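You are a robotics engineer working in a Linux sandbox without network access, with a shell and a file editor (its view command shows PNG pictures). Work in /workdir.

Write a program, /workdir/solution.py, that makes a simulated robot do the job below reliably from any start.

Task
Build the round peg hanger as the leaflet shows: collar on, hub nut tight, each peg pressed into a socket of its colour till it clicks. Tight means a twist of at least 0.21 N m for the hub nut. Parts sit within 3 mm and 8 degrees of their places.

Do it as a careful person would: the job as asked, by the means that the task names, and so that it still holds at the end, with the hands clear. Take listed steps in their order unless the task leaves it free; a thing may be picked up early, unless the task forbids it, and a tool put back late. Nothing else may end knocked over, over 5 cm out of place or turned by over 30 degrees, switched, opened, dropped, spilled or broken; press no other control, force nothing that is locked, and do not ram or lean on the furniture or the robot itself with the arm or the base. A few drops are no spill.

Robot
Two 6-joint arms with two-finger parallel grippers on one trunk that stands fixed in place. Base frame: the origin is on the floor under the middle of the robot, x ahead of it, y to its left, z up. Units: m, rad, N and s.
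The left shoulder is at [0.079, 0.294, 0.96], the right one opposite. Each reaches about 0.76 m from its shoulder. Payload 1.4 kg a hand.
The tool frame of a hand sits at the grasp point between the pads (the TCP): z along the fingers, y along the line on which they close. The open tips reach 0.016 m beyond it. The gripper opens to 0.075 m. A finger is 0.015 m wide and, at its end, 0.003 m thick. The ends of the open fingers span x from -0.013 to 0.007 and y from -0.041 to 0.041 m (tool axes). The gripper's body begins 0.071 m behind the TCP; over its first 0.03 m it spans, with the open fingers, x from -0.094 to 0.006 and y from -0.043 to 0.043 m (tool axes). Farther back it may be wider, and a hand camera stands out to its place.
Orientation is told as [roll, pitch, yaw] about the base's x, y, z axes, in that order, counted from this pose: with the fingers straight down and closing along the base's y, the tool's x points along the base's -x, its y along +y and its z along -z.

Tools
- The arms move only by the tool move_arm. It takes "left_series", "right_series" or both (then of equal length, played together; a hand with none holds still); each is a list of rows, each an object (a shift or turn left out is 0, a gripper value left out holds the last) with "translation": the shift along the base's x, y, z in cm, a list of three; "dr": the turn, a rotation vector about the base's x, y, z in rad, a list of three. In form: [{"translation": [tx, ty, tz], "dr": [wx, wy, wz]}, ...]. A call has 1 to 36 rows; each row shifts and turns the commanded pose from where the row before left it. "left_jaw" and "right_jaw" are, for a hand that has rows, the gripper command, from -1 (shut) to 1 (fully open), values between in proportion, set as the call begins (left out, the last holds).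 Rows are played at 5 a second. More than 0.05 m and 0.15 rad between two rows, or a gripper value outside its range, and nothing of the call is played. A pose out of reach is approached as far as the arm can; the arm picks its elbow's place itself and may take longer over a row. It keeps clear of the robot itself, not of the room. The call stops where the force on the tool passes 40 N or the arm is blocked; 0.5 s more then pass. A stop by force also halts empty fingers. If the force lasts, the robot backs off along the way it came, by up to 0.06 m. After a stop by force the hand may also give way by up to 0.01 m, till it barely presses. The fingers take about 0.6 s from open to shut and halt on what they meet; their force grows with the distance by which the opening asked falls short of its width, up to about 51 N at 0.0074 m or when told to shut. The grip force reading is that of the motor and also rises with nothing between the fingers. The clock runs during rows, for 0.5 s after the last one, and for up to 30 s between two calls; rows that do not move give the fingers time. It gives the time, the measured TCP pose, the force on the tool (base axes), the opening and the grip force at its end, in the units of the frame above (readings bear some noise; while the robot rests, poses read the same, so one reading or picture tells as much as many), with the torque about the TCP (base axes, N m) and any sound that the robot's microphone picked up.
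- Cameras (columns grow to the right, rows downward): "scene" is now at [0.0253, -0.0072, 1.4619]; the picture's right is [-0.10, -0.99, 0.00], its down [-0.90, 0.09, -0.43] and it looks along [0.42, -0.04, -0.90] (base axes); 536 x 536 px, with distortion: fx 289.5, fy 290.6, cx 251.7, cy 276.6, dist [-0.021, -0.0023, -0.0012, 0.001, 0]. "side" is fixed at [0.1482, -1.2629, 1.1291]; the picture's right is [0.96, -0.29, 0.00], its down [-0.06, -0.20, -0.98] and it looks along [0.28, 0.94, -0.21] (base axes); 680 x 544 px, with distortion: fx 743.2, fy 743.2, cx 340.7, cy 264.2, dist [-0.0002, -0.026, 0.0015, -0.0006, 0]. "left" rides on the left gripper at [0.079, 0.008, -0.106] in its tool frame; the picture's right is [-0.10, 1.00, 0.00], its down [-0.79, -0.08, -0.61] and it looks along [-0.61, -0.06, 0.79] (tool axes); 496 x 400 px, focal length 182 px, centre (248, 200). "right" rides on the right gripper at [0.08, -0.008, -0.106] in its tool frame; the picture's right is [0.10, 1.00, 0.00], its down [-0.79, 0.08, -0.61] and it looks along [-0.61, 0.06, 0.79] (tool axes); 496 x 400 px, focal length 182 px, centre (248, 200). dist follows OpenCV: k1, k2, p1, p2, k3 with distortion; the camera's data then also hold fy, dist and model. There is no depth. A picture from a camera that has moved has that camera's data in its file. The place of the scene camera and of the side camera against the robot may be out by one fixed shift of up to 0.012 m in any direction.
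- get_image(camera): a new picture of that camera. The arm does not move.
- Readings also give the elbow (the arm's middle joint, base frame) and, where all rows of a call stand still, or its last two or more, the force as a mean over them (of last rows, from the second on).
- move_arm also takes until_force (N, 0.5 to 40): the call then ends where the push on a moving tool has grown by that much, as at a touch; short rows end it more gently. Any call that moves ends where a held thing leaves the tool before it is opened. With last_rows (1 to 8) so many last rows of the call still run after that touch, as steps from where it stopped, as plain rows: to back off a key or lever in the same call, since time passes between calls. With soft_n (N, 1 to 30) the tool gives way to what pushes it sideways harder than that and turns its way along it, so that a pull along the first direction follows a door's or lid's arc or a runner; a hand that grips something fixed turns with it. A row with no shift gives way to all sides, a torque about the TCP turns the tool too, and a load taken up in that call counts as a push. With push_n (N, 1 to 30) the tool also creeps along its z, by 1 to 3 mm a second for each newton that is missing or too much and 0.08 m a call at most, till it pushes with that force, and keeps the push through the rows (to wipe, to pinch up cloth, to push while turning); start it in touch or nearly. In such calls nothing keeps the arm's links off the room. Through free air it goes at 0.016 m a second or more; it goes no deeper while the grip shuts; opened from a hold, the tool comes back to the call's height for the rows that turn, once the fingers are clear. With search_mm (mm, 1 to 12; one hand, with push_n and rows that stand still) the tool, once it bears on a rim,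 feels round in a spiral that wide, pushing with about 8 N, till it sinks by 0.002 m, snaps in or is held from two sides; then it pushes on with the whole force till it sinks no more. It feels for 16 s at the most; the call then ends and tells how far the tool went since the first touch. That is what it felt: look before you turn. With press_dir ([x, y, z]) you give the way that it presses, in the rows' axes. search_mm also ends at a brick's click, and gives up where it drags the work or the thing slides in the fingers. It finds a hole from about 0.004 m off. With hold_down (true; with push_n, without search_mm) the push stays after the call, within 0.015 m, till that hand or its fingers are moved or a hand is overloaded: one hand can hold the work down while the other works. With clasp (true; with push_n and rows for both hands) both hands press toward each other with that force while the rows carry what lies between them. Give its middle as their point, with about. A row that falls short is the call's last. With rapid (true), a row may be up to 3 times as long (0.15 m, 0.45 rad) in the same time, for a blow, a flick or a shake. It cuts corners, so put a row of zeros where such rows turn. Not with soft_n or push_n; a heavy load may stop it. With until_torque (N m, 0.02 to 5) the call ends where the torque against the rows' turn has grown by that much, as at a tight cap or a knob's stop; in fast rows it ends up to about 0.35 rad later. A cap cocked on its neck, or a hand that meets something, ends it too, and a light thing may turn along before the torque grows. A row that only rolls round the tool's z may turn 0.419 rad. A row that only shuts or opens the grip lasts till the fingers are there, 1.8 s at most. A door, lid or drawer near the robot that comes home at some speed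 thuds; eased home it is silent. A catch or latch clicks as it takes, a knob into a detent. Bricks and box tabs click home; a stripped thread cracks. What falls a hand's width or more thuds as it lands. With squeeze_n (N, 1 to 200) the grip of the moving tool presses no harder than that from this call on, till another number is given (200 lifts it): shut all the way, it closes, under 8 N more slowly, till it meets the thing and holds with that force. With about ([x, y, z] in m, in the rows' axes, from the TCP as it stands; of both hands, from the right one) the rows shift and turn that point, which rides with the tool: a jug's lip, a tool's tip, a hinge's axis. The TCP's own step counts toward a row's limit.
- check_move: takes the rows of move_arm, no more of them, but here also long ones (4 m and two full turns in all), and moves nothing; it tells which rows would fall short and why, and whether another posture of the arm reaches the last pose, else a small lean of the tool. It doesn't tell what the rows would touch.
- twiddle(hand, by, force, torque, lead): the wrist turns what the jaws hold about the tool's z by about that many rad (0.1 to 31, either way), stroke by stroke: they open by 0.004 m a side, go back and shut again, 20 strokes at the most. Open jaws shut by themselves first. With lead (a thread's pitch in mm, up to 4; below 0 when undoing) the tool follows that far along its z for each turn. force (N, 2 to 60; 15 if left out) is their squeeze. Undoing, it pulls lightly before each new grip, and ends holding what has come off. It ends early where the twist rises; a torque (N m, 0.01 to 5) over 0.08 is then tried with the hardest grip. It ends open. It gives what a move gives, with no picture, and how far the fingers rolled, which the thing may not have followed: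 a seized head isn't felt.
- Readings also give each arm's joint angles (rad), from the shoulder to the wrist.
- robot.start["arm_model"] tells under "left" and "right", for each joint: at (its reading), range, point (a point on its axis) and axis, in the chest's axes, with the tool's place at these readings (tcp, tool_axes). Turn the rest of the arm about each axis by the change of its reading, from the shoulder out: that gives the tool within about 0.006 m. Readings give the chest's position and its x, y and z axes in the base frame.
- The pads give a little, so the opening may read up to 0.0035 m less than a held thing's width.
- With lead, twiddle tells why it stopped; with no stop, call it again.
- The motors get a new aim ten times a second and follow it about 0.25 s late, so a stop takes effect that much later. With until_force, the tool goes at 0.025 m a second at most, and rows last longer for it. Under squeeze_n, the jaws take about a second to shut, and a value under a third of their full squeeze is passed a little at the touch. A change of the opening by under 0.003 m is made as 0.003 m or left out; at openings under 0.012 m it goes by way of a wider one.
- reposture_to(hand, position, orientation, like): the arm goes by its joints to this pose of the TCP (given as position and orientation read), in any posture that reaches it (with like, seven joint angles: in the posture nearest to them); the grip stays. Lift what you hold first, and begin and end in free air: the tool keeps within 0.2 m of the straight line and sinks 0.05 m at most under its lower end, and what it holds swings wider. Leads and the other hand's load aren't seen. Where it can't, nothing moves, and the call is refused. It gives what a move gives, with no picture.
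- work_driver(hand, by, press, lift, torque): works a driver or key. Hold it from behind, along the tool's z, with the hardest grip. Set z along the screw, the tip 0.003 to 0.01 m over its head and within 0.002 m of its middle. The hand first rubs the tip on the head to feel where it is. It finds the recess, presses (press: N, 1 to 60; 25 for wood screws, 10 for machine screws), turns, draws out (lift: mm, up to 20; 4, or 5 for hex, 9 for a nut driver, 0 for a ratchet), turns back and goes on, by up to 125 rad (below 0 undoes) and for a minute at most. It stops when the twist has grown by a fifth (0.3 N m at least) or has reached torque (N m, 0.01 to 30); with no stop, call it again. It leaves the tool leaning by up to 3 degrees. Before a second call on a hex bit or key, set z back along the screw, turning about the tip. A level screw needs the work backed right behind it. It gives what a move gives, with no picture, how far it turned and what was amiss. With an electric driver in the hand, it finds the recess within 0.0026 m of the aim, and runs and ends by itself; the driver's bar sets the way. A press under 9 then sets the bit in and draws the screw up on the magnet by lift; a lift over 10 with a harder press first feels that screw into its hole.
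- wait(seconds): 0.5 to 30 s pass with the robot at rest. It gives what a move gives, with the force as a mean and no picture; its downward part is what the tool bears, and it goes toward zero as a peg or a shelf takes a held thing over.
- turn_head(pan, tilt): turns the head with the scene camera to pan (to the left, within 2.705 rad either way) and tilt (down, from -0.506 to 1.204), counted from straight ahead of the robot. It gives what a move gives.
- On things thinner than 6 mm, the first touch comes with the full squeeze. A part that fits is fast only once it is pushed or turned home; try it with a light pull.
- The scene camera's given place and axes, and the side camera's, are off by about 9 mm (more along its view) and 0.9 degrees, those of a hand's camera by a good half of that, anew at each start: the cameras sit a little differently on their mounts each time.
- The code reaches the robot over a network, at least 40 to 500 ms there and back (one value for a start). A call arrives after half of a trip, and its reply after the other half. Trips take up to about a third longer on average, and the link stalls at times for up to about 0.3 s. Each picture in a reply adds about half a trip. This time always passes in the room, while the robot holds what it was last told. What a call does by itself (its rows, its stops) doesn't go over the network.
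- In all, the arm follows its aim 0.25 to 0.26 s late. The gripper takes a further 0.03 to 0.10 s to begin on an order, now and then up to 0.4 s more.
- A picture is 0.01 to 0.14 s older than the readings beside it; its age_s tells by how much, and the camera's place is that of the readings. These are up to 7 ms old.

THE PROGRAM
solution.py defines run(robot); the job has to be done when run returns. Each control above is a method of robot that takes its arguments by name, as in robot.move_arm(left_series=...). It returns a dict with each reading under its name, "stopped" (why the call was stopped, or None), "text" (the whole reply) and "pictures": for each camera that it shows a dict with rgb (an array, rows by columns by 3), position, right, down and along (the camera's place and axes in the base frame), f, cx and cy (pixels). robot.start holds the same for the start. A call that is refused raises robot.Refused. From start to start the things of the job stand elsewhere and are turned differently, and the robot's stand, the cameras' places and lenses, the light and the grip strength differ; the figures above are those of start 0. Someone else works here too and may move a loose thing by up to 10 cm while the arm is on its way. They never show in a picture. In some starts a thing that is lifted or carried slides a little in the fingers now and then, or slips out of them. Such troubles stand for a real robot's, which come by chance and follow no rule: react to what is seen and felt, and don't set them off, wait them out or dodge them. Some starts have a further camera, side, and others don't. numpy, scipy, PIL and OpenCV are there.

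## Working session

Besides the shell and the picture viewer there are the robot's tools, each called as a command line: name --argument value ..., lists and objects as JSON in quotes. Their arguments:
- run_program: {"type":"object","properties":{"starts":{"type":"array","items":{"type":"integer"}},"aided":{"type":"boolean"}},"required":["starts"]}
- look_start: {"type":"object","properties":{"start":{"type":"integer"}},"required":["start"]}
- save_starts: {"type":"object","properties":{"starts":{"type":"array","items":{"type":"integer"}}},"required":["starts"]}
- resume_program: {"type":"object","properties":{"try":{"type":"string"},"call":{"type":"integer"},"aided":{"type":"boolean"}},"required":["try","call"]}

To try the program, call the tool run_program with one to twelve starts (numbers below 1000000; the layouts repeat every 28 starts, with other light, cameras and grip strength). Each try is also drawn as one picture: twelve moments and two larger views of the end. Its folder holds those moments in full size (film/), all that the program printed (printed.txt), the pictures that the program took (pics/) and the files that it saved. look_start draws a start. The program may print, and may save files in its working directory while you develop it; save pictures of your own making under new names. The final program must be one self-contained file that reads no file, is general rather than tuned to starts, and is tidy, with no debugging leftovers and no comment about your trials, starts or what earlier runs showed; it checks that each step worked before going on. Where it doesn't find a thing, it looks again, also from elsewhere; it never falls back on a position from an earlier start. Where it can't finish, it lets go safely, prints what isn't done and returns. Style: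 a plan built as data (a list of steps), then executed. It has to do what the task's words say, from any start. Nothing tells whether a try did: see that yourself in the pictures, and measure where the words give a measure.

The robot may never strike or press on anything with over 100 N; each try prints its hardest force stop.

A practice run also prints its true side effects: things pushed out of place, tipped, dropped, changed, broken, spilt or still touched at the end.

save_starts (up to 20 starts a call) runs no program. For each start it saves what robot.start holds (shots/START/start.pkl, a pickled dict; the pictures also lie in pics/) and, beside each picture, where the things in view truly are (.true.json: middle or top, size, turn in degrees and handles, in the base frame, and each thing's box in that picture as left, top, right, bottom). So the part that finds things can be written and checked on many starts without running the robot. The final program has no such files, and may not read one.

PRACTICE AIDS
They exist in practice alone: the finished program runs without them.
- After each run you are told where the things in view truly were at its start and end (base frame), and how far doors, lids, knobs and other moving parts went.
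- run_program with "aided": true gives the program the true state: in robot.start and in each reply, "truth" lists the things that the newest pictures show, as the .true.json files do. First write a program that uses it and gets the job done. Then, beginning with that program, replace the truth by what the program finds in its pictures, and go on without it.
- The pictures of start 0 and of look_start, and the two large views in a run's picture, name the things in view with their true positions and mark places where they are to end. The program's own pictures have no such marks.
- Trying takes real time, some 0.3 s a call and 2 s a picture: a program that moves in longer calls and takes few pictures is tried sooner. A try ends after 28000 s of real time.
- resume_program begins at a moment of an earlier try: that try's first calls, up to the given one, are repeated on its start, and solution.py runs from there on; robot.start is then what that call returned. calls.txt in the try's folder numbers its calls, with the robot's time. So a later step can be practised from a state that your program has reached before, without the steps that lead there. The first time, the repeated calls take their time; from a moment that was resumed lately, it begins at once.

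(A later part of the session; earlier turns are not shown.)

```bash
cd /workdir && cat src/5_arm.py src/6_plan.py src/7_job.py
```

```text
# ---------------------------------------------------------------- moving an arm

STIFFNESS = np.array([80.0, 80, 80, 10, 10, 10])
# A joint's give under load, in the motor and behind it; and how far friction holds it back.
GIVE = 1 / STIFFNESS + 1 / np.array([2000.0, 2000, 2000, 80, 80, 80])
LAG = np.array([4.0, 11, 10, 6, 7, 6]) / 1000
BACKLASH = np.array([0.004, 0, 0, 0, 0, 0])
ROW_SHIFT, ROW_TURN, MOST_ROWS = 0.046, 0.14, 36
SPARE_STRETCH = 0.003


class Arm:
    """One arm: its command (aim), its readings (q) and what its camera has told about their error."""

    def __init__(self, robot, hand):
        self.robot, self.hand = robot, hand
        self.take(robot.start)
        self.aim, self.in_step, self.opening, self.heard = self.q.copy(), False, FULL_OPENING, ''
        self.lag, self.way = np.array([LAG, LAG]), np.zeros(6)
        self.offset, self.bend, self.checked, self.failed_at = np.zeros(3), np.zeros(6), False, []
        self.mount = self.told_mount = inv(View(robot.start['pictures'][hand]).told) @ read_pose(robot.start, hand)

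    def take(self, reply):
        self.reply = reply
        self.q = read_joints(reply, self.hand)
        self.width = reply[self.hand + '_width']

    def view(self):
        return View(self.robot.get_image(camera=self.hand)['pictures'][self.hand])

    def fit_mount(self, view):
        """How far the camera sits off its told place on the hand, from the open fingers' outline, and how far to trust that."""
        def scene(poses):
            return [(finger_solids(self.width), poses[0], [0]), (HAND_BODY, poses[0], [])], poses
        steps = spread(0.0135, 0.0015)
        start = self.told_mount @ match_outline(view, scene([self.told_mount])[0], 0, self.told_mount, grid(steps, steps, steps, [0], [0], [0]))[0]
        (mount,), found, sought = fit_poses(view, scene, [start], [[0.004] * 3 + [0.002] * 3], (3, 2.5, 2, 2), [self.told_mount])
        return untwist(inv(self.told_mount) @ mount), (found[0] / (sought[0] + 1)) ** 8

    def find_mount(self):
        fits, weights = zip(self.fit_mount(View(self.robot.start['pictures'][self.hand])), self.fit_mount(self.view()))
        note('mounts', np.array(fits)[:, :3].ravel() * 1000, np.array(weights) ** .125 * 100)  # DEV
        self.mount = self.told_mount @ twist(np.average(fits, axis=0, weights=np.add(weights, 1e-9)))

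    def tool(self, q=None):
        """The tool's true pose."""
        return shift(self.offset) @ forward(self.hand, (self.q if q is None else q) + self.bend)

    def motors(self, T):
        """The readings at which the tool truly is at T, and the stretch that is then left over."""
        q, spare = inverse(self.hand, shift(-self.offset) @ T, SPARE_STRETCH)
        return q - self.bend, spare

    def correct(self, T):
        """Takes in that the tool truly is at T."""
        forearm = joint_frames(self.hand, self.q * [1, 1, 1, 0, 0, 0])[-1]
        self.bend[3:] = wrist_angles(inv(forearm) @ T @ inv(FLANGE)) - self.q[3:]
        self.offset = self.offset + T[:3, 3] - self.tool()[:3, 3]
        self.checked = True

    def give(self, q, force, point):
        """How far the commands must lead the joints for a point of the tool to press down with this force."""
        return -force * jacobian(self.hand, q + self.bend, point)[..., 2] * GIVE

    def play(self, aims, opening=None):
        """Plays joint commands as rows, and raises Trouble if they were not followed to the end."""
        self.opening = self.opening if opening is None else opening
        steps, last, self.heard = [], self.aim, ''
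        for aim in np.clip(aims, LOW + 0.02, HIGH - 0.02):
            x = step_between(forward(self.hand, last), forward(self.hand, aim))
            count = int(max(norm(x[:3]) / ROW_SHIFT, norm(x[3:]) / ROW_TURN)) + 1
            steps += list(np.linspace(last, aim, count + 1)[1:])
            last = aim
        for i in range(0, len(steps), MOST_ROWS):
            some = steps[i:i + MOST_ROWS]
            poses = forward(self.hand, np.array([self.aim] + some))
            rows = [{'translation': (100 * x[:3]).tolist(), 'dr': x[3:].tolist()} for x in map(step_between, poses, poses[1:])]
            self.take(self.robot.move_arm(**{self.hand + '_series': rows, self.hand + '_jaw': 2 * self.opening / FULL_OPENING - 1}))
            self.aim = some[-1]
            self.heard += self.reply.get('heard', '')
            fault = self.reply['stopped'] or next((key for key in self.reply if 'out of reach' in key), None)
            if fault:
                self.aim, self.in_step = self.q.copy(), False
                raise Trouble(fault)

    def grip(self, opening):
        self.play([self.aim] * 3, opening)

    def let_go(self, opening):
        self.play([self.q] * 3, opening)

    def twist_felt(self):
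        return self.reply[self.hand + '_ft_torque'][2]

    def jump(self, T):
        """Goes to a pose by the joints, which also puts the robot's command in step with the aim."""
        q = self.motors(T)[0]
        T = forward(self.hand, q)
        angles = Rotation.from_matrix((T @ DOWN)[:3, :3]).as_euler('xyz')
        self.take(self.robot.reposture_to(hand=self.hand, position=T[:3, 3].tolist(), orientation=angles.tolist()))
        self.aim, self.in_step = (self.q.copy(), False) if self.reply['stopped'] else (q, True)

    def line(self, A, B, step, straight=True):
        """Tool poses along a move that starts and ends gently: straight, or as the joints swing."""
        qa, qb = self.motors(A)[0], self.motors(B)[0]
        count = int(1.4 * max(norm(B[:3, 3] - A[:3, 3]) / step, np.abs(qb - qa)[3:].max() / 0.13)) + 1
        t = np.arange(1, count + 1)[:, None] / count
        t = t - 0.4 * np.sin(2 * np.pi * t) / (2 * np.pi)
        poses = self.tool(qa + (qb - qa) * t)
        if straight:
            poses[:, :3, 3] = A[:3, 3] + (B[:3, 3] - A[:3, 3]) * t
        return poses

    def led(self, path):
        """Commands for a path of joint angles, each joint led by what its friction holds back."""
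        aims, last, lead = [], self.q, np.clip(self.aim - self.q, -self.lag[0], self.lag[1])
        for q in path:
            moves = np.abs(q - last) > 0.0004
            self.way = np.where(moves, np.sign(q - last), self.way)
            lead = np.where(moves, np.where(self.way > 0, self.lag[1], -self.lag[0]), lead)
            aims.append(q + lead)
            last = np.where(moves, q, last)
        return np.array(aims)

    def glide(self, path, opening=None):
        """Follows a path of joint angles through free air, and learns the friction from where it ends."""
        moved = np.abs(np.array(path) - self.q).max(0) > 0.001
        self.play(self.led(path), opening)
        for j in np.flatnonzero(moved):
            side = int(self.way[j] > 0)
            seen = np.clip(self.way[j] * (self.aim[j] - self.q[j]), -0.7 * LAG[j], 2.8 * LAG[j])
            self.lag[side, j] += 0.7 * (seen - self.lag[side, j])

    def travel(self, poses, opening=None, step=0.04):
        path = np.vstack([self.line(A, B, step) for A, B in zip([self.tool()] + poses, poses)])
        self.glide(self.motors(path)[0], opening)

    def miss(self, T, point):
        return apply(T, point) - apply(self.tool(), point)

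    def nudge(self, T, point, height=0.001):
        """One short move that brings a point of the tool to where T puts it. Joints that would do more harm than good stay put."""
        goal = self.motors(T)[0]
        J = jacobian(self.hand, goal + self.bend, point) / [0.0003, 0.0003, height, 0.02, 0.02, 0.03]
        used = np.array(list(itertools.product((0, 1), repeat=6)))
        A = used[:, :, None] * J
        left = (goal - self.q) @ J
        steps = np.linalg.solve(A @ A.swapaxes(1, 2) + np.eye(6), (A @ left)[..., None])[..., 0]
        doubt = np.where(np.sign(steps) == self.way, 0.15 * LAG, 0.35 * LAG + BACKLASH) * used
        step = steps[np.argmin(((steps @ J - left) ** 2).sum(1) + doubt ** 2 @ (J ** 2).sum(1))]
        count = int(norm(self.miss(T, point)) / 0.012) + 1
        self.glide(np.linspace(self.q, self.q + step, count + 1)[1:])

    def settle(self, T, point, across, height, tries=4):
        """Nudges till the point is within the given distances of its place, as far as the readings tell."""
        for _ in range(tries):
            miss = self.miss(T, point)
            if norm(miss[:2]) < across and abs(miss[2]) < height:
                return
            self.nudge(T, point, height / 1.5)
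            note('nudge', miss * 1000, '->', self.miss(T, point) * 1000)  # DEV

    def press(self, poses, forces, point, opening=None):
        """Moves through tool poses while a point of the tool bears down with the given forces."""
        path = self.motors(np.array(poses))[0]
        self.play(self.led(path) + self.give(path, np.reshape(forces, (-1, 1)), point), opening)


# ---------------------------------------------------------------- choosing how to hold a part

TILTS = np.radians(np.r_[-180:-50:10, -50:70:5, 70:180:10])
BASE_PLATE, COLUMN_RADIUS = np.array([0.166, 0.434, 0.861]), 0.07
BACKDROP_X = 0.178


def hold_at(height, face, tilt, pad):
    """The tool's pose in a part's frame, with a point of the pads on the part's axis."""
    return up(height) @ rz(face) @ ry(-np.asarray(tilt)) @ DOWN @ shift(-pad)


def holds_of(shape):
    """The ways to hold a part, and how awkward each one is in itself."""
    pad, face, tilt = grid(range(len(shape.pads)), shape.faces, TILTS).T
    return (hold_at(shape.grip_z, face, tilt, shape.pads[pad.astype(int)]),
            np.minimum(0.5 * ((tilt - shape.easy_tilt) / 0.6) ** 2, 3) + (face != 0) + 4 * pad)


def pinch(margin, least, wanted):
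    """A cost that is nothing with a wide margin, 1 with the least one and endless beyond."""
    return np.where(margin < least, np.inf, ramp(margin, wanted, least) ** 2)


class Room:
    """What a hand has to keep clear of."""

    def __init__(self, work, without=None):
        self.bench = work.bench
        balls = [apply(work.bench, BENCH_BALLS), apply(work.frame('wheel'), WHEEL_BALLS)]
        balls += [apply(work.where(part), part.shape.balls) for part in work.parts if part.on in ('bench', 'wheel') and part is not without]
        self.balls = cKDTree(np.vstack(balls))

    def gaps(self, points):
        """For points in the base frame, the gap to the things around and the one to the top below."""
        P = apply(inv(self.bench), points)
        x, _, z = np.moveaxis(P, -1, 0)
        things = self.balls.query(points, distance_upper_bound=0.04)[0] - BALL
        backdrop = np.maximum(BACKDROP_X - x, (z - 0.06 - 1.5 * (x - BACKDROP_X)) / 1.8)
        return np.minimum(things, backdrop), z - floor_at(P)

    def cost(self, arm, T, opening, force=0.0, rise=0.03):
        """How tight it is for an arm to stand at each of these tool poses, to press there and to rise from there."""
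        shape, T = T.shape[:-2], T.reshape(-1, 4, 4)
        q, spare = arm.motors(T)
        cost = (pinch(np.minimum(spare, arm.motors(up(rise) @ T)[1]), 0.003, 0.04)
                + pinch(np.minimum(q - LOW, HIGH - q).min(1), 0.1, 0.35))
        ok = np.flatnonzero(cost < np.inf)
        hand = hand_points(opening)
        pressing = q[ok] + arm.give(q[ok], force, np.array([0, 0, 0.03]))
        P = apply(forward(arm.hand, pressing), hand)
        plate = (np.abs(P) - BASE_PLATE).max(2)
        column = np.maximum(norm(P[..., :2] - arm_base(arm.hand)[:2], axis=2) - COLUMN_RADIUS, P[..., 2] - 1.1)
        cost[ok] += pinch(np.minimum(plate, column).min(1), 0.002, 0.02) + pinch(np.minimum(pressing - LOW, HIGH - pressing).min(1), 0.03, 0.1)
        ok = np.flatnonzero(cost < np.inf)
        things, floor = self.gaps(apply(T[ok], hand))
        tips = hand[:, 2] > -0.02
        cost[ok] += (2 * pinch(np.minimum(things, np.where(tips, 1, floor - 0.005)).min(1), 0.003, 0.018)
                     + pinch(floor.min(1), 0.0005, 0.003))
        for failed in arm.failed_at:
            cost += 3 * ramp(norm(apply(T, hand[::9]) - apply(failed, hand[::9]), axis=2).mean(1), 0.04, 0.01)
        return cost.reshape(shape)

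    def best_spins(self, arm, shape, places, holds, force=0.0):
        """For each place of a part and each hold: the least cost over the turns that leave the part alike, and that turn."""
        cost = self.cost(arm, np.array(places)[:, None, None] @ shape.spins[:, None] @ holds, shape.opening, force)
        return cost.min(1), shape.spins[cost.argmin(1)]


# ---------------------------------------------------------------- getting about and seeing

SAFE_Z = 0.115
FAIR_FIT = 0.3


class Station:
    """The robot at the work: moves its arms about and keeps the model of the work true to its pictures."""

    def __init__(self, robot):
        self.robot, self.work = robot, Work()
        self.arms = [Arm(robot, hand) for hand in SIDE]
        self.active, self.aimed_at, self.sights, self.seen_from_head = None, None, [], None

    def held(self, arm):
        return next((part for part in self.work.parts if part.on is arm), None)

    def raised(self, arm, T):
        """Tool poses lifted till the hand and what it holds pass over everything on the bench."""
        part = self.held(arm)
        points = np.vstack([hand_points(arm.opening)] + ([apply(part.pose, part.shape.balls)] if part else []))
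        lowest = apply(T, points)[..., 2].min(-1) - BALL
        return up(np.maximum(self.work.bench[2, 3] + SAFE_Z - lowest, 0)) @ T

    def fly(self, arm, T, opening=None):
        """Up, across and down to a tool pose, with the other arm out of the way."""
        if self.active is not arm:
            self.park()
        self.active = arm
        if not arm.in_step:
            self.rise(arm)
        A, B = self.raised(arm, arm.tool()), self.raised(arm, T)
        path = [arm.line(arm.tool(), A, 0.04), self.raised(arm, arm.line(A, B, 0.04, straight=False)), arm.line(B, T, 0.03)]
        arm.glide(arm.motors(np.vstack(path))[0], opening)

    def rise(self, arm):
        arm.travel([self.raised(arm, arm.tool())], step=0.02)
        if not arm.in_step:
            arm.jump(arm.tool())

    def rest_pose(self, arm):
        return shift(arm_base(arm.hand)) @ rz(0.85 * SIDE[arm.hand]) @ shift([0.28, 0, 0.02]) @ DOWN

    def park(self):
        if self.active:
            self.fly(self.active, self.rest_pose(self.active))
        self.active = None

    def glance(self, arm, part=None):
        """Takes a picture from a hand and lays the model over it."""
        view = arm.view()
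        for searches in range(3):
            sight = Sight(self.work, view, arm.mount @ inv(arm.tool()) @ self.work.bench, [part] if part else [], arm)
            sight.balance()
            if searches or not arm.checked:
                sight.seek_camera()
                sight.balance()
            if searches > 1:
                sight.seek_wheel(0.12)
            sight.fit(WIDE_REACHES)
            jump = sight.tool()[:3, 3] - arm.tool()[:3, 3]
            note('look', searches, sight.found.astype(int), sight.sought.astype(int), 'jump', jump * 1000, 'wheel', untwist(sight.poses[1])[[0, 1, 5]] * 1000, *([untwist(inv(part.pose) @ sight.poses[2]) * 1000] if part else []))  # DEV
            keep(sight)  # DEV
            if sight.sound() and norm(jump) < (0.03 if arm.checked else 0.06):
                return sight
        raise Trouble('the %s camera does not make out the work' % arm.hand)

    def look(self, arm, part=None):
        """Corrects by a picture where a hand and the wheel are."""
        sight = self.glance(arm, part)
        arm.correct(sight.tool())
        self.work.wheel = sight.poses[1]
        return sight

    def look_at_held(self, arm, part):
        """Corrects, too, how the hand holds its part."""
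        sight = self.look(arm, part)
        if sight.support(2) < 0.55:
            other = Sight(self.work, sight.view, sight.poses[0], [part], arm)
            other.seek_slide()
            other.fit(CLOSE_REACHES)
            note('slide', sight.support(2), other.support(2), untwist(inv(part.pose) @ other.poses[2]) * 1000)  # DEV
            sight = other if other.support(2) > sight.support(2) + 0.15 else sight
        if sight.support(2) > FAIR_FIT:
            part.pose = sight.poses[2]

    def look_from_above(self):
        """A picture from the head with the arms out of the way; it tells where the wheel is."""
        self.park()
        for searches in range(2):
            view = View(self.robot.get_image(camera='scene')['pictures']['scene'])
            sight = Sight(self.work, view, self.seen_from_head)
            sight.balance()
            if searches:
                sight.seek_wheel(0.13)
            sight.fit((3, 2, 2, 2), wheel=0.005)
            note('head', sight.found.astype(int), sight.sought.astype(int), 'wheel', untwist(sight.poses[1])[[0, 1, 5]] * 1000)  # DEV
            keep(sight)  # DEV
            if sight.support(1) > 0.35:
                self.work.wheel = sight.poses[1]
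                return sight
        raise Trouble('the wheel is not in sight')

    def look_toward(self, spot, distance, arms):
        """Looks at a spot of the bench from the pose that best shows it between the fingers."""
        yaw, tilt = grid(circle(24), np.radians(np.arange(-50, 51, 10))).T
        room, choices = Room(self.work), []
        for arm in arms:
            poses = self.raised(arm, self.work.bench @ shift(spot) @ hold_at(0, yaw, tilt, distance * inv(arm.mount)[:3, 2]))
            cost = room.cost(arm, poses, FULL_OPENING, rise=0) + 0.5 * tilt ** 2 + 0.1 * arm.motors(poses)[0][:, 5] ** 2
            choices.append((cost.min() + 0.5 * (arm is not self.active), arm, poses[cost.argmin()]))
        cost, arm, self.aimed_at = min(choices, key=lambda choice: choice[0])
        if cost == np.inf:
            raise Trouble('no hand can look there')
        self.fly(arm, self.aimed_at, FULL_OPENING)
        if not arm.checked:
            arm.find_mount()
        return self.look(arm)

    def survey(self):
        """Finds the work from the head, then checks each hand against it."""
        self.work = Work()
        for arm in self.arms:
            arm.jump(self.rest_pose(arm))
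        for pan, tilt in ((0, 1.05), (-0.35, 0.95), (0.35, 0.95), (0, 0.75)):
            self.robot.turn_head(pan=pan, tilt=tilt)
            view = View(self.robot.get_image(camera='scene')['pictures']['scene'])
            sight = self.work.find_bench(view)
            keep(sight)  # DEV
            if min(sight.support(0), sight.support(1)) > 0.35:
                break
        else:
            raise Trouble('the wheel and its mat are not in sight')
        seen = view.told @ sight.poses[0]
        self.work.bench = shift(seen[:3, 3]) @ rz(np.arctan2(seen[1, 0], seen[0, 0]))
        self.work.wheel, self.seen_from_head = sight.poses[1], sight.poses[0]
        self.work.read_racks(sight)
        note('bench', untwist(self.work.bench) * 1000, ''.join(p.kind[0] for p in self.work.parts))  # DEV
        self.sights = [sight] + [self.look_toward([0, 0.2 * SIDE[arm.hand], 0], 0.2, [arm]) for arm in self.arms[::-1]]

    def find(self, part):
        """Finds a loose part: by the latest pictures, else by new ones from the head and from all over the bench."""
        tried = []
        for area in [None, 'all'] + list(grid([-0.08, 0.08], [0, 0.2, -0.2, 0.38, -0.38], [0])):
            if area is not None:
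                self.sights = [self.look_from_above() if isinstance(area, str) else self.look_toward(area, 0.2, self.arms)]
            fresh = [spot for spot in likely_spots(self.sights, part.kind) if all(norm(spot - old) > 0.02 for old in tried)]
            for spot in fresh[:2]:
                tried.append(spot)
                sight = self.look_toward(spot, 0.12, self.arms)
                for near in [seen for seen in likely_spots([sight], part.kind)[:2] if norm(seen - spot) > 0.015] + [spot]:
                    pose, fit = sight.make_out(part.shape, [at_rest(part.shape, R, near) for R in part.shape.found_in], 0.02)
                    note('find', part.kind, near[:2] * 1000, 'fit %.2f' % fit, apply(pose, part.shape.middle) * 1000, 'axis', pose[:3, 2] * 100)  # DEV
                    if fit > FAIR_FIT:
                        return part.put('bench', pose)
        raise Trouble('the %s part is nowhere to be seen' % part.kind)
```

```bash
cd /workdir && cat src/8_job.py src/9_run.py src/debug.py
```

```text
# ---------------------------------------------------------------- the job

Place = namedtuple('Place', 'on pose sunk seat')
Way = namedtuple('Way', 'cost arm part spin hold place')
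PRESSES = (12.0, 18.0, 24.0, 30.0)
LIGHT_PRESS = 4.0
FREE_SPOTS = grid([-0.1, 0, 0.1], [-0.17, 0.17], [0])
# The twist that the wrist reads while the nut runs free, and how much more is asked of it.
IDLE_TWIST, TIGHT_TWIST, SLIP_TWIST = 0.10, 0.38, 0.28


class Job(Station):
    def __init__(self, robot):
        super().__init__(robot)
        self.least_press = 0

    # -------- choosing

    def seats(self, kind):
        taken = [part.seat for part in self.work.parts]
        return [Place('wheel', pose, True, i) for i, (name, pose) in enumerate(SEATS) if name == kind and i not in taken]

    def ways(self, parts, places):
        """For each part (rows) and each place (columns), the easiest way to bring it there."""
        shape, ways = parts[0].shape, {}
        for arm in self.arms:
            held = self.held(arm)
            holds, awkward = (inv(held.pose)[None], 0) if held else holds_of(shape)
            taking = [(np.zeros((1, 1)), np.eye(4)[None, None]) if part is held else
                      Room(self.work, part).best_spins(arm, shape, [self.work.where(part)], holds)
                      for part in parts if part is held or not isinstance(part.on, Arm)]
            usable = np.flatnonzero(np.min([cost[0] for cost, _ in taking] + [np.full(len(holds), np.inf)], axis=0) < np.inf)
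            if not len(usable):
                continue
            room = Room(self.work, parts[0] if len(parts) == 1 else None)
            force = PRESSES[-2] if isinstance(shape, Peg) and places[0].on == 'wheel' else 0
            putting, turns = room.best_spins(arm, shape, [self.work.frame(p.on) @ p.pose for p in places], holds[usable], force)
            for (i, part), (j, place) in itertools.product(enumerate(parts), enumerate(places)):
                cost, spins = taking[i]
                total = (cost[0] + awkward)[usable] + putting[j] + 0.3 * (arm is not self.active)
                k = total.argmin()
                way = Way(total[k], arm, part, spins[0, usable[k]], holds[usable[k]], place._replace(pose=place.pose @ turns[j, k]))
                ways[i, j] = min(way, ways.get((i, j), way), key=lambda way: way.cost)
        nowhere = Way(np.inf, None, None, None, None, None)
        return [[ways.get((i, j), nowhere) for j in range(len(places))] for i in range(len(parts))]

    def detour(self, part, seats):
        """The easiest way to a place where a part can be taken anew, so that it then gets to a seat."""
        room, shape = Room(self.work, part), part.shape
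        spots = sorted(FREE_SPOTS, key=lambda spot: -room.gaps(apply(self.work.bench, disc(0.03, 0.01, 0.03, *spot[:2])))[0].min())
        places = [Place('bench', at_rest(shape, R, spot), False, None) for spot in spots[:3] for R in shape.laid_in]
        if isinstance(shape, Peg):
            standing = [other.pose[:3, 3] for other in self.work.parts if other.on == 'bench']
            places += [Place('bench', hole, True, None) for hole in RACK_HOLES if all(norm(hole[:3, 3] - p) > 0.02 for p in standing)]
        there = sorted((way for way in self.ways([part], places)[0] if way.cost < np.inf), key=lambda way: way.cost)
        was, best = (part.on, part.pose, part.sunk), Way(np.inf, None, None, None, None, None)
        for way in there:
            if way.cost < best.cost:
                part.put(*way.place)
                onward = min(other.cost for other in self.ways([part], seats)[0])
                best = min(best, way._replace(cost=way.cost + onward + 2), key=lambda way: way.cost)
        part.put(*was)
        return best

    def choose(self, kind):
        """The next part of a kind and its way. Loose parts come first, and far seats before near ones."""
        parts, seats = [part for part in self.work.parts if part.kind == kind and part.seat is None], self.seats(kind)
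        parts = [part for part in parts if not part.sunk][:1] or parts
        ways = self.ways(parts, seats)
        pairs = zip(*linear_sum_assignment([[min(way.cost, 99) for way in row] for row in ways]))
        i, j = max(pairs, key=lambda pair: seats[pair[1]].pose[0, 3] + 0.03 * (ways[pair[0]][pair[1]].arm is self.active))
        way = ways[i][j]
        if way.cost > 7:
            way = min(way, self.detour(parts[i], seats if len(parts) == 1 else [seats[j]]), key=lambda way: way.cost)
        if way.cost == np.inf:
            raise Trouble('no hand can bring the %s part to its seat' % kind)
        note('way', kind, way.arm.hand, 'cost %.1f' % way.cost, way.part.pose[:3, 3] * 1000, 'to', way.place.on, way.place.seat, 'tilt %.0f' % np.degrees(lean(way.hold @ DOWN)), 'hold', way.hold[:3, 3] * 1000)  # DEV
        return way

    # -------- handling

    def close_on(self, arm, part, hold):
        """Comes down on a part and shuts the fingers on it."""
        def goal(gap):
            T = self.work.where(part) @ hold
            toward = np.array([0, 0, 1]) - T[2, 1] * T[:3, 1]
            return shift(gap * toward / norm(toward)) @ T
        self.aimed_at = goal(0)
        self.fly(arm, self.raised(arm, goal(0.025)), part.shape.opening)
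        for gap in (0.025, 0.002):
            self.sights = [self.look(arm)]
            if not part.sunk:
                pose, fit = self.sights[0].make_out(part.shape, [part.pose], 0.008)
                note('again fit %.2f' % fit, untwist(inv(part.pose) @ pose) * 1000)  # DEV
                part.put(*(('bench', pose) if fit > FAIR_FIT else (None,)))
                if part.on is None:
                    raise Trouble('the %s part is no longer where it was' % part.kind)
            arm.travel([goal(gap)], step=0.025)
        arm.settle(goal(0), np.zeros(3), 0.0015, 0.0015, tries=3)
        arm.grip(0)
        out = untwist(inv(arm.tool()) @ goal(0))
        note('grip', 'width %.1f' % (arm.width * 1000), out * 1000)  # DEV
        if not part.shape.widths[0] < arm.width < part.shape.widths[1]:
            arm.let_go(part.shape.opening)
            part.put(None)
            raise Trouble('the fingers missed the %s part' % part.kind)
        return twist(out * [1, 0, 1, 0, 1, 0]) @ inv(hold)

    def pick(self, arm, part, spin, hold):
        part.pose = part.pose @ spin
        part.put(arm, self.close_on(arm, part, hold))
        self.glance(arm, part)  # DEV
        arm.travel([up(0.02) @ arm.tool()], step=0.01)

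    def goal(self, part, place, gap):
        """The tool's pose that puts a held part this high over its place."""
        return up(gap) @ self.work.frame(place.on) @ place.pose @ inv(part.pose)

    def line_up(self, arm, part, place, gap):
        """Brings a held part right over its place, till a picture shows it there."""
        for _ in range(5):
            self.look_at_held(arm, part)
            T, tip = self.goal(part, place, gap), apply(part.pose, part.shape.tip)
            miss = arm.miss(T, tip)
            note('miss', miss * 1000, untwist(T @ inv(arm.tool()))[3:] * 1000)  # DEV
            if norm(miss[:2]) < 0.0006 and abs(miss[2]) < 0.003:
                return
            arm.settle(T, tip, 0.0004, 0.002, tries=2)

    def push_in(self, arm, part, place):
        """Lowers a lined-up part into its place and tells how high over it the part ended, or None if it missed."""
        entry, clicks = part.shape.entry(place.pose), isinstance(part.shape, Peg) and place.on == 'wheel'
        gaps = np.r_[entry + 0.001, np.arange(entry - 0.002, 0.001, -0.004)]
        for force in PRESSES[self.least_press:] if clicks else (LIGHT_PRESS,):
            try:
                arm.press([self.goal(part, place, gap) for gap in np.r_[gaps, 0, 0, 0]], np.r_[0 * gaps, force / 2, force, force],
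                          apply(part.pose, part.shape.tip))
            except Trouble as trouble:
                if 'snap' not in arm.heard:
                    raise trouble
            note('press', force, arm.heard, arm.reply[arm.hand + '_wrist_force'], arm.miss(self.goal(part, place, 0), apply(part.pose, part.shape.tip)) * 1000)  # DEV
            if 'snap' in arm.heard:
                self.glance(arm, part)  # DEV
                self.least_press = max(PRESSES.index(force) - 1, 0)
                return 0.0
            sight, gaps = self.glance(arm, part), gaps[:0]
            seen = inv(self.work.frame(place.on) @ place.pose) @ sight.tool() @ sight.poses[2]
            *across, high = apply(seen, part.shape.tip) - part.shape.tip
            note('pressed', np.r_[across, high] * 1000)  # DEV
            if high > entry - 0.002 or norm(across) > 0.003:
                return None
        return high

    def put(self, arm, part, place):
        """Carries a held part to a place, sets it in or down and lets go."""
        self.aimed_at = self.goal(part, place, 0)
        self.fly(arm, self.raised(arm, self.aimed_at))
        self.look_at_held(arm, part)
        entry = part.shape.entry(place.pose) if place.sunk else 0
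        for _ in range(4):
            arm.travel([self.goal(part, place, entry + 0.012)], step=0.025)
            self.line_up(arm, part, place, entry + 0.004)
            high = self.push_in(arm, part, place) if place.sunk else arm.travel([self.goal(part, place, 0)], step=0.004) or 0
            if high is not None:
                break
        else:
            raise Trouble('the %s part does not go in' % part.kind)
        part.put(*place._replace(pose=up(high) @ place.pose))
        arm.let_go(part.shape.opening)
        arm.travel([up(0.03) @ arm.tool()], step=0.02)
        self.check_seat(arm, part)

    def check_seat(self, arm, part):
        sight = self.look(arm, part)
        self.sights = [sight]
        if part.seat is not None:
            high = sight.poses[2][2, 3] - SEATS[part.seat][1][2, 3]
            note('seat', part.kind, part.seat, 'high %.1f' % (high * 1000), 'support %.2f' % sight.support(2))  # DEV
            part.pose, part.done = sight.poses[2], True
        elif not part.sunk:
            part.put(None)

    # -------- the steps of the plan

    def mount(self, kind):
        """Brings one more part of a kind to its seat."""
        for _ in range(3):
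            for part in self.work.parts:
                if part.on is None and part.kind == kind:
                    self.find(part)
            _, arm, part, spin, hold, place = self.choose(kind)
            if part.on is not arm:
                self.pick(arm, part, spin, hold)
            self.put(arm, part, place)
            if part.done:
                return
        raise Trouble('the %s part does not get to its seat' % kind)

    def longest_stroke(self, nut):
        """The arm and hold that turn the nut farthest in one go, with the first and last heading of that stroke."""
        room, hub, choices = Room(self.work, nut), self.work.where(nut)[:3, 3], []
        for arm, tilt in itertools.product(self.arms, np.radians(np.arange(0, 46, 5))):
            out = hub - arm_base(arm.hand)
            headings = np.arctan2(out[1], out[0]) + spread(1.7, 0.1)
            hold = hold_at(nut.shape.grip_z, 0, tilt, nut.shape.pads[0])
            fine = room.cost(arm, shift(hub) @ rz(headings) @ hold, nut.shape.opening, PRESSES[0], rise=0) < 1.5
            runs = [list(run) for ok, run in itertools.groupby(range(len(fine)), fine.__getitem__) if ok]
            choices += [(len(run) - 30 * abs(tilt - nut.shape.easy_tilt) + (arm is self.active), arm, hold, headings[run[-1]], headings[run[0]])
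                        for run in runs if len(run) > 6]
        if not choices:
            raise Trouble('no hand can turn the nut')
        return max(choices, key=lambda choice: choice[0])[1:]

    def tighten(self):
        """Screws the nut down stroke by stroke. The hand bears down, which keeps the wheel from turning along."""
        nut = next(part for part in self.work.parts if part.kind == 'nut')
        arm, hold, first, last = self.longest_stroke(nut)
        note('strokes', arm.hand, first, last, np.degrees(lean(hold @ DOWN)))  # DEV
        axis = inv(hold)[:3, 3]

        def at(headings, sink=0.0):
            return shift(self.work.where(nut)[:3, 3]) @ up(-sink * THREAD_PITCH / (2 * np.pi)) @ rz(headings) @ hold

        def sweep(start, end):
            return np.linspace(start, end, int(abs(end - start) / 0.13) + 2)[1:]
        self.aimed_at = at(first)
        self.fly(arm, self.raised(arm, at(first)), nut.shape.opening)
        self.look(arm)
        arm.travel([up(0.002) @ at(first)], step=0.025)
        heading = first
        for _ in range(60):
            sight = self.look(arm, nut)
            if sight.support(2) > FAIR_FIT:
                nut.pose = sight.poses[2]
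            free = (nut.pose[2, 3] - SNUG_Z - 0.0004) / THREAD_PITCH * 2 * np.pi
            arm.settle(at(heading), axis, 0.001, 0.0012, tries=3)
            arm.grip(0)
            note('stroke', 'z %.2f' % (nut.pose[2, 3] * 1000), 'width %.1f' % (arm.width * 1000))  # DEV
            if not nut.shape.widths[0] < arm.width < nut.shape.widths[1]:
                raise Trouble('the fingers missed the nut')
            start, twists = heading, [0.0]
            if free > 0.3:
                headings = sweep(start, max(start - free, last))
                arm.press(at(headings, start - headings), 5.0, axis)
                heading = headings[-1]
                note('free', heading, arm.twist_felt())  # DEV
            for heading in sweep(heading, last) if free <= 0.3 else ():
                arm.press([at(heading, start - heading)], 8 + 12 * np.clip(twists[-1], 0, 0.5), axis)
                twists.append(arm.twist_felt() - IDLE_TWIST)
                note('turn %.2f twist %.2f' % (heading, twists[-1]))  # DEV
                if min(twists[-2:]) > TIGHT_TWIST or min(twists[-4:]) > SLIP_TWIST:
                    self.glance(arm)  # DEV
                    arm.let_go(nut.shape.opening)
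                    self.look(arm, nut)  # DEV
                    arm.travel([up(0.03) @ arm.tool()], step=0.02)
                    self.look_from_above()
                    return
            arm.let_go(nut.shape.opening)
            arm.glide(arm.motors(at(sweep(heading, first), start - heading))[0])
            nut.pose = up((heading - start) * THREAD_PITCH / (2 * np.pi)) @ nut.pose
            heading = first
        raise Trouble('the nut does not get tight')

    def recover(self):
        """Gets the working hand clear after a trouble, and notes what it has lost."""
        arm = self.active
        if arm is None:
            return
        if self.aimed_at is not None:
            arm.failed_at.append(self.aimed_at)
        part = self.held(arm)
        if part:
            arm.grip(0)
            if arm.width < part.shape.widths[0]:
                part.put(None)
                self.sights = []
        if not self.held(arm):
            arm.let_go(max(arm.opening, Ring.opening))
        self.rise(arm)


PLAN = ([('finding the work', Job.survey, ()),
         ('collar on', Job.mount, ('collar',)),
         ('hub nut on', Job.mount, ('nut',)),
         ('hub nut tight', Job.tighten, ())]
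        + [('%s peg' % colour, Job.mount, (colour,)) for colour in COLOURS for name, _ in SOCKETS if name == colour]
        + [('hands clear', Job.park, ())])
ATTEMPTS = 6


def run(robot):
    job = Job(robot)
    job = Exp(robot) if "Exp" in globals() else job  # DEV
    for number, (name, step, arguments) in enumerate(PLAN):
        note('==', name)  # DEV
        for attempt in range(ATTEMPTS):
            try:
                if attempt:
                    job.recover()
                step(job, *arguments)
                break
            except (Trouble, robot.Refused) as trouble:
                note('TROUBLE', trouble)  # DEV
                print('%s: %s' % (name, trouble))
        else:
            print('Not done: ' + ', '.join(name for name, _, _ in PLAN[number:]))
            return
    print('The hanger is built.')
import pickle, copy, time, sys
np.set_printoptions(precision=1, suppress=True, linewidth=250)
DBG = dict(calls=0, t=0.0, pics=0, sights=[], moves=[], lines=[], t0=time.time())


def note(*a):
    DBG['lines'].append('%3d %5.0f ' % (DBG['calls'], DBG['t']) + ' '.join(str(x) for x in a))


def keep(sight):
    view, sight.view = sight.view, None
    DBG['sights'].append((DBG['calls'], view.number, pickle.dumps(sight)))
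    sight.view = view


def _state(self):
    return {k: v for k, v in self.__dict__.items() if k not in ('robot', 'reply', 'sights')}


Arm.__getstate__ = _state
Job.__getstate__ = _state
_view_init = View.__init__


def _init(self, picture):
    _view_init(self, picture)
    self.number = picture.get('number')


View.__init__ = _init
DBG['pictures'] = {}


class Spy:
    def __init__(self, robot):
        self._r, self.start, self.Refused = robot, robot.start, robot.Refused

    def __getattr__(self, name):
        def call(**k):
            DBG['calls'] += 1
            r = getattr(self._r, name)(**k)
            DBG['t'] = r.get('t', DBG['t'])
            for p in (r.get('pictures') or {}).values():
                p['number'] = DBG['calls']
                DBG['pictures'][DBG['calls']] = {**{a: b for a, b in p.items() if a != 'rgb'}, 'png': cv2.imencode('.png', np.ascontiguousarray(p['rgb']))[1]}
            if 'truth' in r:
                DBG.setdefault('truth', {})[DBG['calls']] = r['truth']
            extra = {a: b for a, b in r.items() if a not in self.start and 'mean force' not in a and a != 'taken' and 'allow a turn' not in a and a not in ('truth',)}
            if extra and name != 'check_move':
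                note('reply', name, extra)
            return r
        return call


_play = Arm.play


def _logged(self, aims, opening=None):
    q0, a0 = self.q.copy(), self.aim.copy()
    try:
        _play(self, aims, opening)
    finally:
        DBG['moves'].append(dict(call=DBG['calls'], hand=self.hand, q0=q0, a0=a0, aims=np.array(aims), q=self.q.copy(), width=self.width, who=sys._getframe(1).f_code.co_name,
                                 lag=self.lag.copy(), force=self.reply[self.hand + '_wrist_force'], torque=self.reply[self.hand + '_ft_torque'], t=self.reply['t']))


Arm.play = _logged
_run = run


def run(robot):
    try:
        _run(Spy(robot))
    finally:
        open('notes.txt', 'w').write('\n'.join(DBG['lines']) + '\n')
        pickle.dump({k: v for k, v in DBG.items()}, open('log.pkl', 'wb'))
        print('calls', DBG['calls'], 'sim s', DBG['t'], 'real s', round(time.time() - DBG['t0']))
```

```bash
cd /workdir && cat dev/e20.py dev/head.py build.sh off.sh && ls runs v
```

```text
class Exp(Job):
    def close_on(self, arm, part, hold):
        was = Job.close_on(self, arm, part, hold)
        self.look(arm)
        out = untwist(inv(arm.tool()) @ self.work.where(part) @ hold)
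        held = twist(out * [1, 0, 1, 0, 1, 0]) @ inv(hold)
        if part.sunk:
            held[:3, 3] = (inv(arm.tool()) @ self.work.where(part))[:3, 3]
        note('held', untwist(inv(was) @ held) * 1000)
        return held

    def pick(self, arm, part, spin, hold):
        part.pose = part.pose @ spin
        part.put(arm, self.close_on(arm, part, hold))
        arm.travel([up(0.02) @ arm.tool()], step=0.01)

    def off(self, arm, part, place, tag):
        self.look(arm)
        entry = part.shape.entry(place.pose)
        e = -arm.miss(self.goal(part, place, entry), apply(part.pose, part.shape.tip))
        note('off', tag, e * 1000, 'lean', self.work.where(part)[:2, 2] * 57.3)
        return e

    def at(self, part, place, e):
        return shift(e) @ self.goal(part, place, part.shape.entry(place.pose))

    def touch_down(self, arm, part, place, aim):
        tip = apply(part.pose, part.shape.tip)
        for _ in range(4):
            e = self.off(arm, part, place, 'air')
            if norm(e[:2] - aim) < 0.0008:
                break
            arm.nudge(self.at(part, place, np.r_[aim, np.clip(e[2], 0.0015, 0.005)]), tip)
        arm.press([self.at(part, place, np.r_[aim, z]) for z in np.linspace(e[2], -0.0045, 6)[1:]], 0, tip)
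        return self.off(arm, part, place, 'down')

    def seek(self, arm, part, place, e, how):
        tip, over = apply(part.pose, part.shape.tip), 0.004
        for i in range(4):
            if e[2] < -0.003 or norm(e[:2]) > 0.007:
                break
            if how == 'drag':
                way = -e[:2] / norm(e[:2])
                arm.press([self.at(part, place, np.r_[p, -0.0045]) for p in np.linspace(e[:2], over * way, 5)[1:]], 0, tip)
            elif how == 'star':
                a0 = np.arctan2(e[1], e[0]) + np.pi
                pts = [(0.005 + 0.001 * i) * np.array([np.cos(a), np.sin(a)]) for a in a0 + np.arange(5) * 0.8 * np.pi] + [np.zeros(2)]
                pts = np.vstack([np.linspace(a, b, 3)[1:] for a, b in zip([e[:2]] + pts, pts)])
                arm.press([self.at(part, place, np.r_[p, -0.0045]) for p in pts], 0, tip)
            elif how == 'round':
                k = np.arange(18)
                pts = (0.005 + 0.001 * i) * np.minimum(np.minimum(k + 1, 17 - k) / 6, 1)[:, None] * np.column_stack([np.cos(k * 1.15), np.sin(k * 1.15)])
                arm.press([self.at(part, place, np.r_[p, -0.0045]) for p in pts], 0, tip)
            new = self.off(arm, part, place, how)
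            if norm(new[:2] - e[:2]) < 0.0007:
                over += 0.003
            e = new
        return e

    def put(self, arm, part, place):
        rng = np.random.default_rng(DBG['calls'])
        tip = apply(part.pose, part.shape.tip)
        self.aimed_at = self.goal(part, place, 0)
        self.fly(arm, self.raised(arm, self.aimed_at))
        self.look(arm)
        for trial in range(8):
            a, r = rng.uniform(0, 6.28), rng.uniform(1, 3.5) / 1000 * (0 < trial < 5)
            aim = r * np.array([np.cos(a), np.sin(a)])
            note('trial', part.kind, aim * 1000, 'tilt %.0f' % np.degrees(lean(arm.tool() @ DOWN)))
            arm.travel([self.at(part, place, [0, 0, 0.014])], step=0.025 if trial == 0 else 0.006)
            if trial == 0:
                self.look(arm)
            arm.travel([self.at(part, place, np.r_[aim, 0.004])], step=0.005)
            e = self.seek(arm, part, place, self.touch_down(arm, part, place, aim), rng.choice(['drag', 'star', 'round']))
            if trial >= 4 and e[2] < -0.003:
                break
        else:
            raise Trouble('no way in')
        entry = part.shape.entry(place.pose)
        gaps = np.arange(entry + e[2] - 0.003, 0.001, -0.004)
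        for force in (15, 22, 29) if isinstance(part.shape, Peg) else (3,):
            arm.press([self.goal(part, place, gap) for gap in np.r_[gaps, 0, 0, 0, 0]], np.r_[0 * gaps, force / 3, force / 1.5, force, force], tip)
            sight, gaps = self.glance(arm), gaps[:0]
            seen = inv(self.work.frame(place.on) @ place.pose) @ sight.tool() @ part.pose
            note('press', force, arm.heard, (apply(seen, part.shape.tip) - part.shape.tip) * 1000, 'lean', seen[:2, 2] * 57.3)
            if seen[2, 3] < 0.0015 or 'snap' in arm.heard:
                break
        part.put(*place)
        part.done = True
        arm.let_go(part.shape.opening)
        arm.travel([up(0.03) @ arm.tool()], step=0.02)
        self.sights = [self.look(arm)]


Exp.__getstate__ = lambda self: _state(self)
PLAN = [PLAN[0]] + [(k, Job.mount, (k,)) for k in 'collar nut white white red red yellow yellow blue'.split()]
Job_ = Job
import pickle,json,time,glob,sys
from PIL import Image
np.set_printoptions(precision=2,suppress=True,linewidth=220)
C=json.load(open('dev/centres.json'))
def truth(s):
    T={}
    for f in glob.glob(f'shots/{s}/pics/*.true.json'):
        d=json.load(open(f))
        for t in (d if isinstance(d,list) else d.get('things',d)):
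            if 'hub' in t['name']: T[t['name'][4:]]=np.array(t['centre'])
    return T
COL=[dict(r='red',b='blue',w='white',y='yellow')[c] for c in 'yyyrrrybbbrbwwwwww']
def centre(s): return np.array([C[str(s%28)][0]-.005,C[str(s%28)][1],.748])
def note(*a): print(*a)
def keep(s): pass
def load(run):
    D=pickle.load(open(glob.glob(f'runs/{run}*/log.pkl')[0] if not run.endswith('.pkl') else run,'rb')); return D
def picture(D,n):
    p=dict(D['pictures'][n]); p['rgb']=cv2.imdecode(p['png'],1); return p
def sights(D,want=None):
    out=[]
    for call,n,s in D['sights']:
        if want is not None and n not in want: continue
        s=pickle.loads(s); s.number=n
        for p in s.work.parts: p.shape=SHAPES[p.kind]
        if n in D['pictures']:
            s.view=View(picture(D,n)); s.balance()
            out.append(s)
    return out
def draw(s,scale=2,crop=None,edges=True):
    im=cv2.resize(np.clip(s.view.rgb,0,255).astype(np.uint8),None,fx=scale,fy=scale,interpolation=cv2.INTER_CUBIC)
    if edges:
        P,n,i,o,ow=s.paint().edges(2.5)
        for u,v in (s.view.pixels(P)+.5)*scale-.5: im[int(round(v)),int(round(u))]=(255,0,255)
    if crop is not None:
        l,t,r,b=[int(c*scale) for c in crop]; im=im[max(t,0):b,max(l,0):r]
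    return im
def sheet(ims,out,cols):
    h=max(i.shape[0] for i in ims); w=max(i.shape[1] for i in ims)
    W=np.zeros((h*((len(ims)+cols-1)//cols),w*cols,3),np.uint8)
    for k,im in enumerate(ims): W[k//cols*h:k//cols*h+im.shape[0],k%cols*w:k%cols*w+im.shape[1]]=im
    Image.fromarray(W).save(out)
def scatter(sets,xr,yr,title='',size=330,step=10,ystep=None):
    im=np.full((size,size,3),255,np.uint8)
    f=lambda x,y:(int((x-xr[0])/(xr[1]-xr[0])*size),int(size-(y-yr[0])/(yr[1]-yr[0])*size))
    ystep=ystep or step
    for x in np.arange(np.ceil(xr[0]/step),xr[1]/step)*step: cv2.line(im,f(x,yr[0]),f(x,yr[1]),(120,)*3 if abs(x)<1e-9 else (225,)*3)
    for y in np.arange(np.ceil(yr[0]/ystep),yr[1]/ystep)*ystep: cv2.line(im,f(xr[0],y),f(xr[1],y),(120,)*3 if abs(y)<1e-9 else (225,)*3)
    for (xs,ys),c in zip(sets,[(220,0,0),(0,0,220),(0,150,0),(200,120,0),(150,0,150),(0,150,150)]*3):
        for x,y in zip(xs,ys): cv2.circle(im,f(x,y),1,c,-1)
    cv2.putText(im,title,(4,14),0,.45,(0,0,0)); cv2.rectangle(im,(0,0),(size-1,size-1),(0,0,0))
    return im
def revive(blob,pic):
    s=pickle.loads(blob); s.view=View({**pic,'rgb':cv2.imdecode(pic['png'],1)})
    for p in s.work.parts: p.shape=SHAPES[p.kind]
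    s.balance(); return s
#!/bin/bash
# build.sh [extra files]: dev build;  build.sh final: the tidy file
cd /workdir
if [ "$1" = final ]; then cat src/[1-9]_*.py | grep -v '# DEV$' > solution.py
else cat src/[1-9]_*.py "$@" dev/sol.py src/debug.py > solution.py; fi
python3 -m py_compile solution.py && wc -l solution.py
#!/bin/bash
# off.sh test.py [args]: run a test offline with the sources
cd /workdir; f=$1; shift
cat src/[1-9]_*.py dev/sol.py dev/head.py $f > v/_off_$$.py; python3 v/_off_$$.py "$@"; rm v/_off_$$.py
runs:
003_start21
004_start3
005_start14
006_start42
007_start35
008_start3
009_start1
010_start11
011_start16
011_start18
012_start18
013_start18
014_start28
014_start31
014_start32
014_start33
014_start37
014_start46
014_start48
014_start49
014_start52
014_start53
014_start63
014_start70
015_start31
016_start28
016_start33
016_start37
016_start48
016_start49
016_start63
016_start70
017_start49
018_start57
018_start69
019_start100
019_start101
019_start102
019_start103
019_start106
019_start108
019_start109
019_start111

v:
a.png
all0.png
all12.png
all24.png
b.png
bd.py
ds.pkl
ds.py
ds2.py
id.py
j.py
m1.py
m2.png
m2.py
m3.py
m4.py
m5.py
n57.txt
n69.txt
plan.py
s1.py
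s2.py
s3.py
src_018
t.py
t2.py
```

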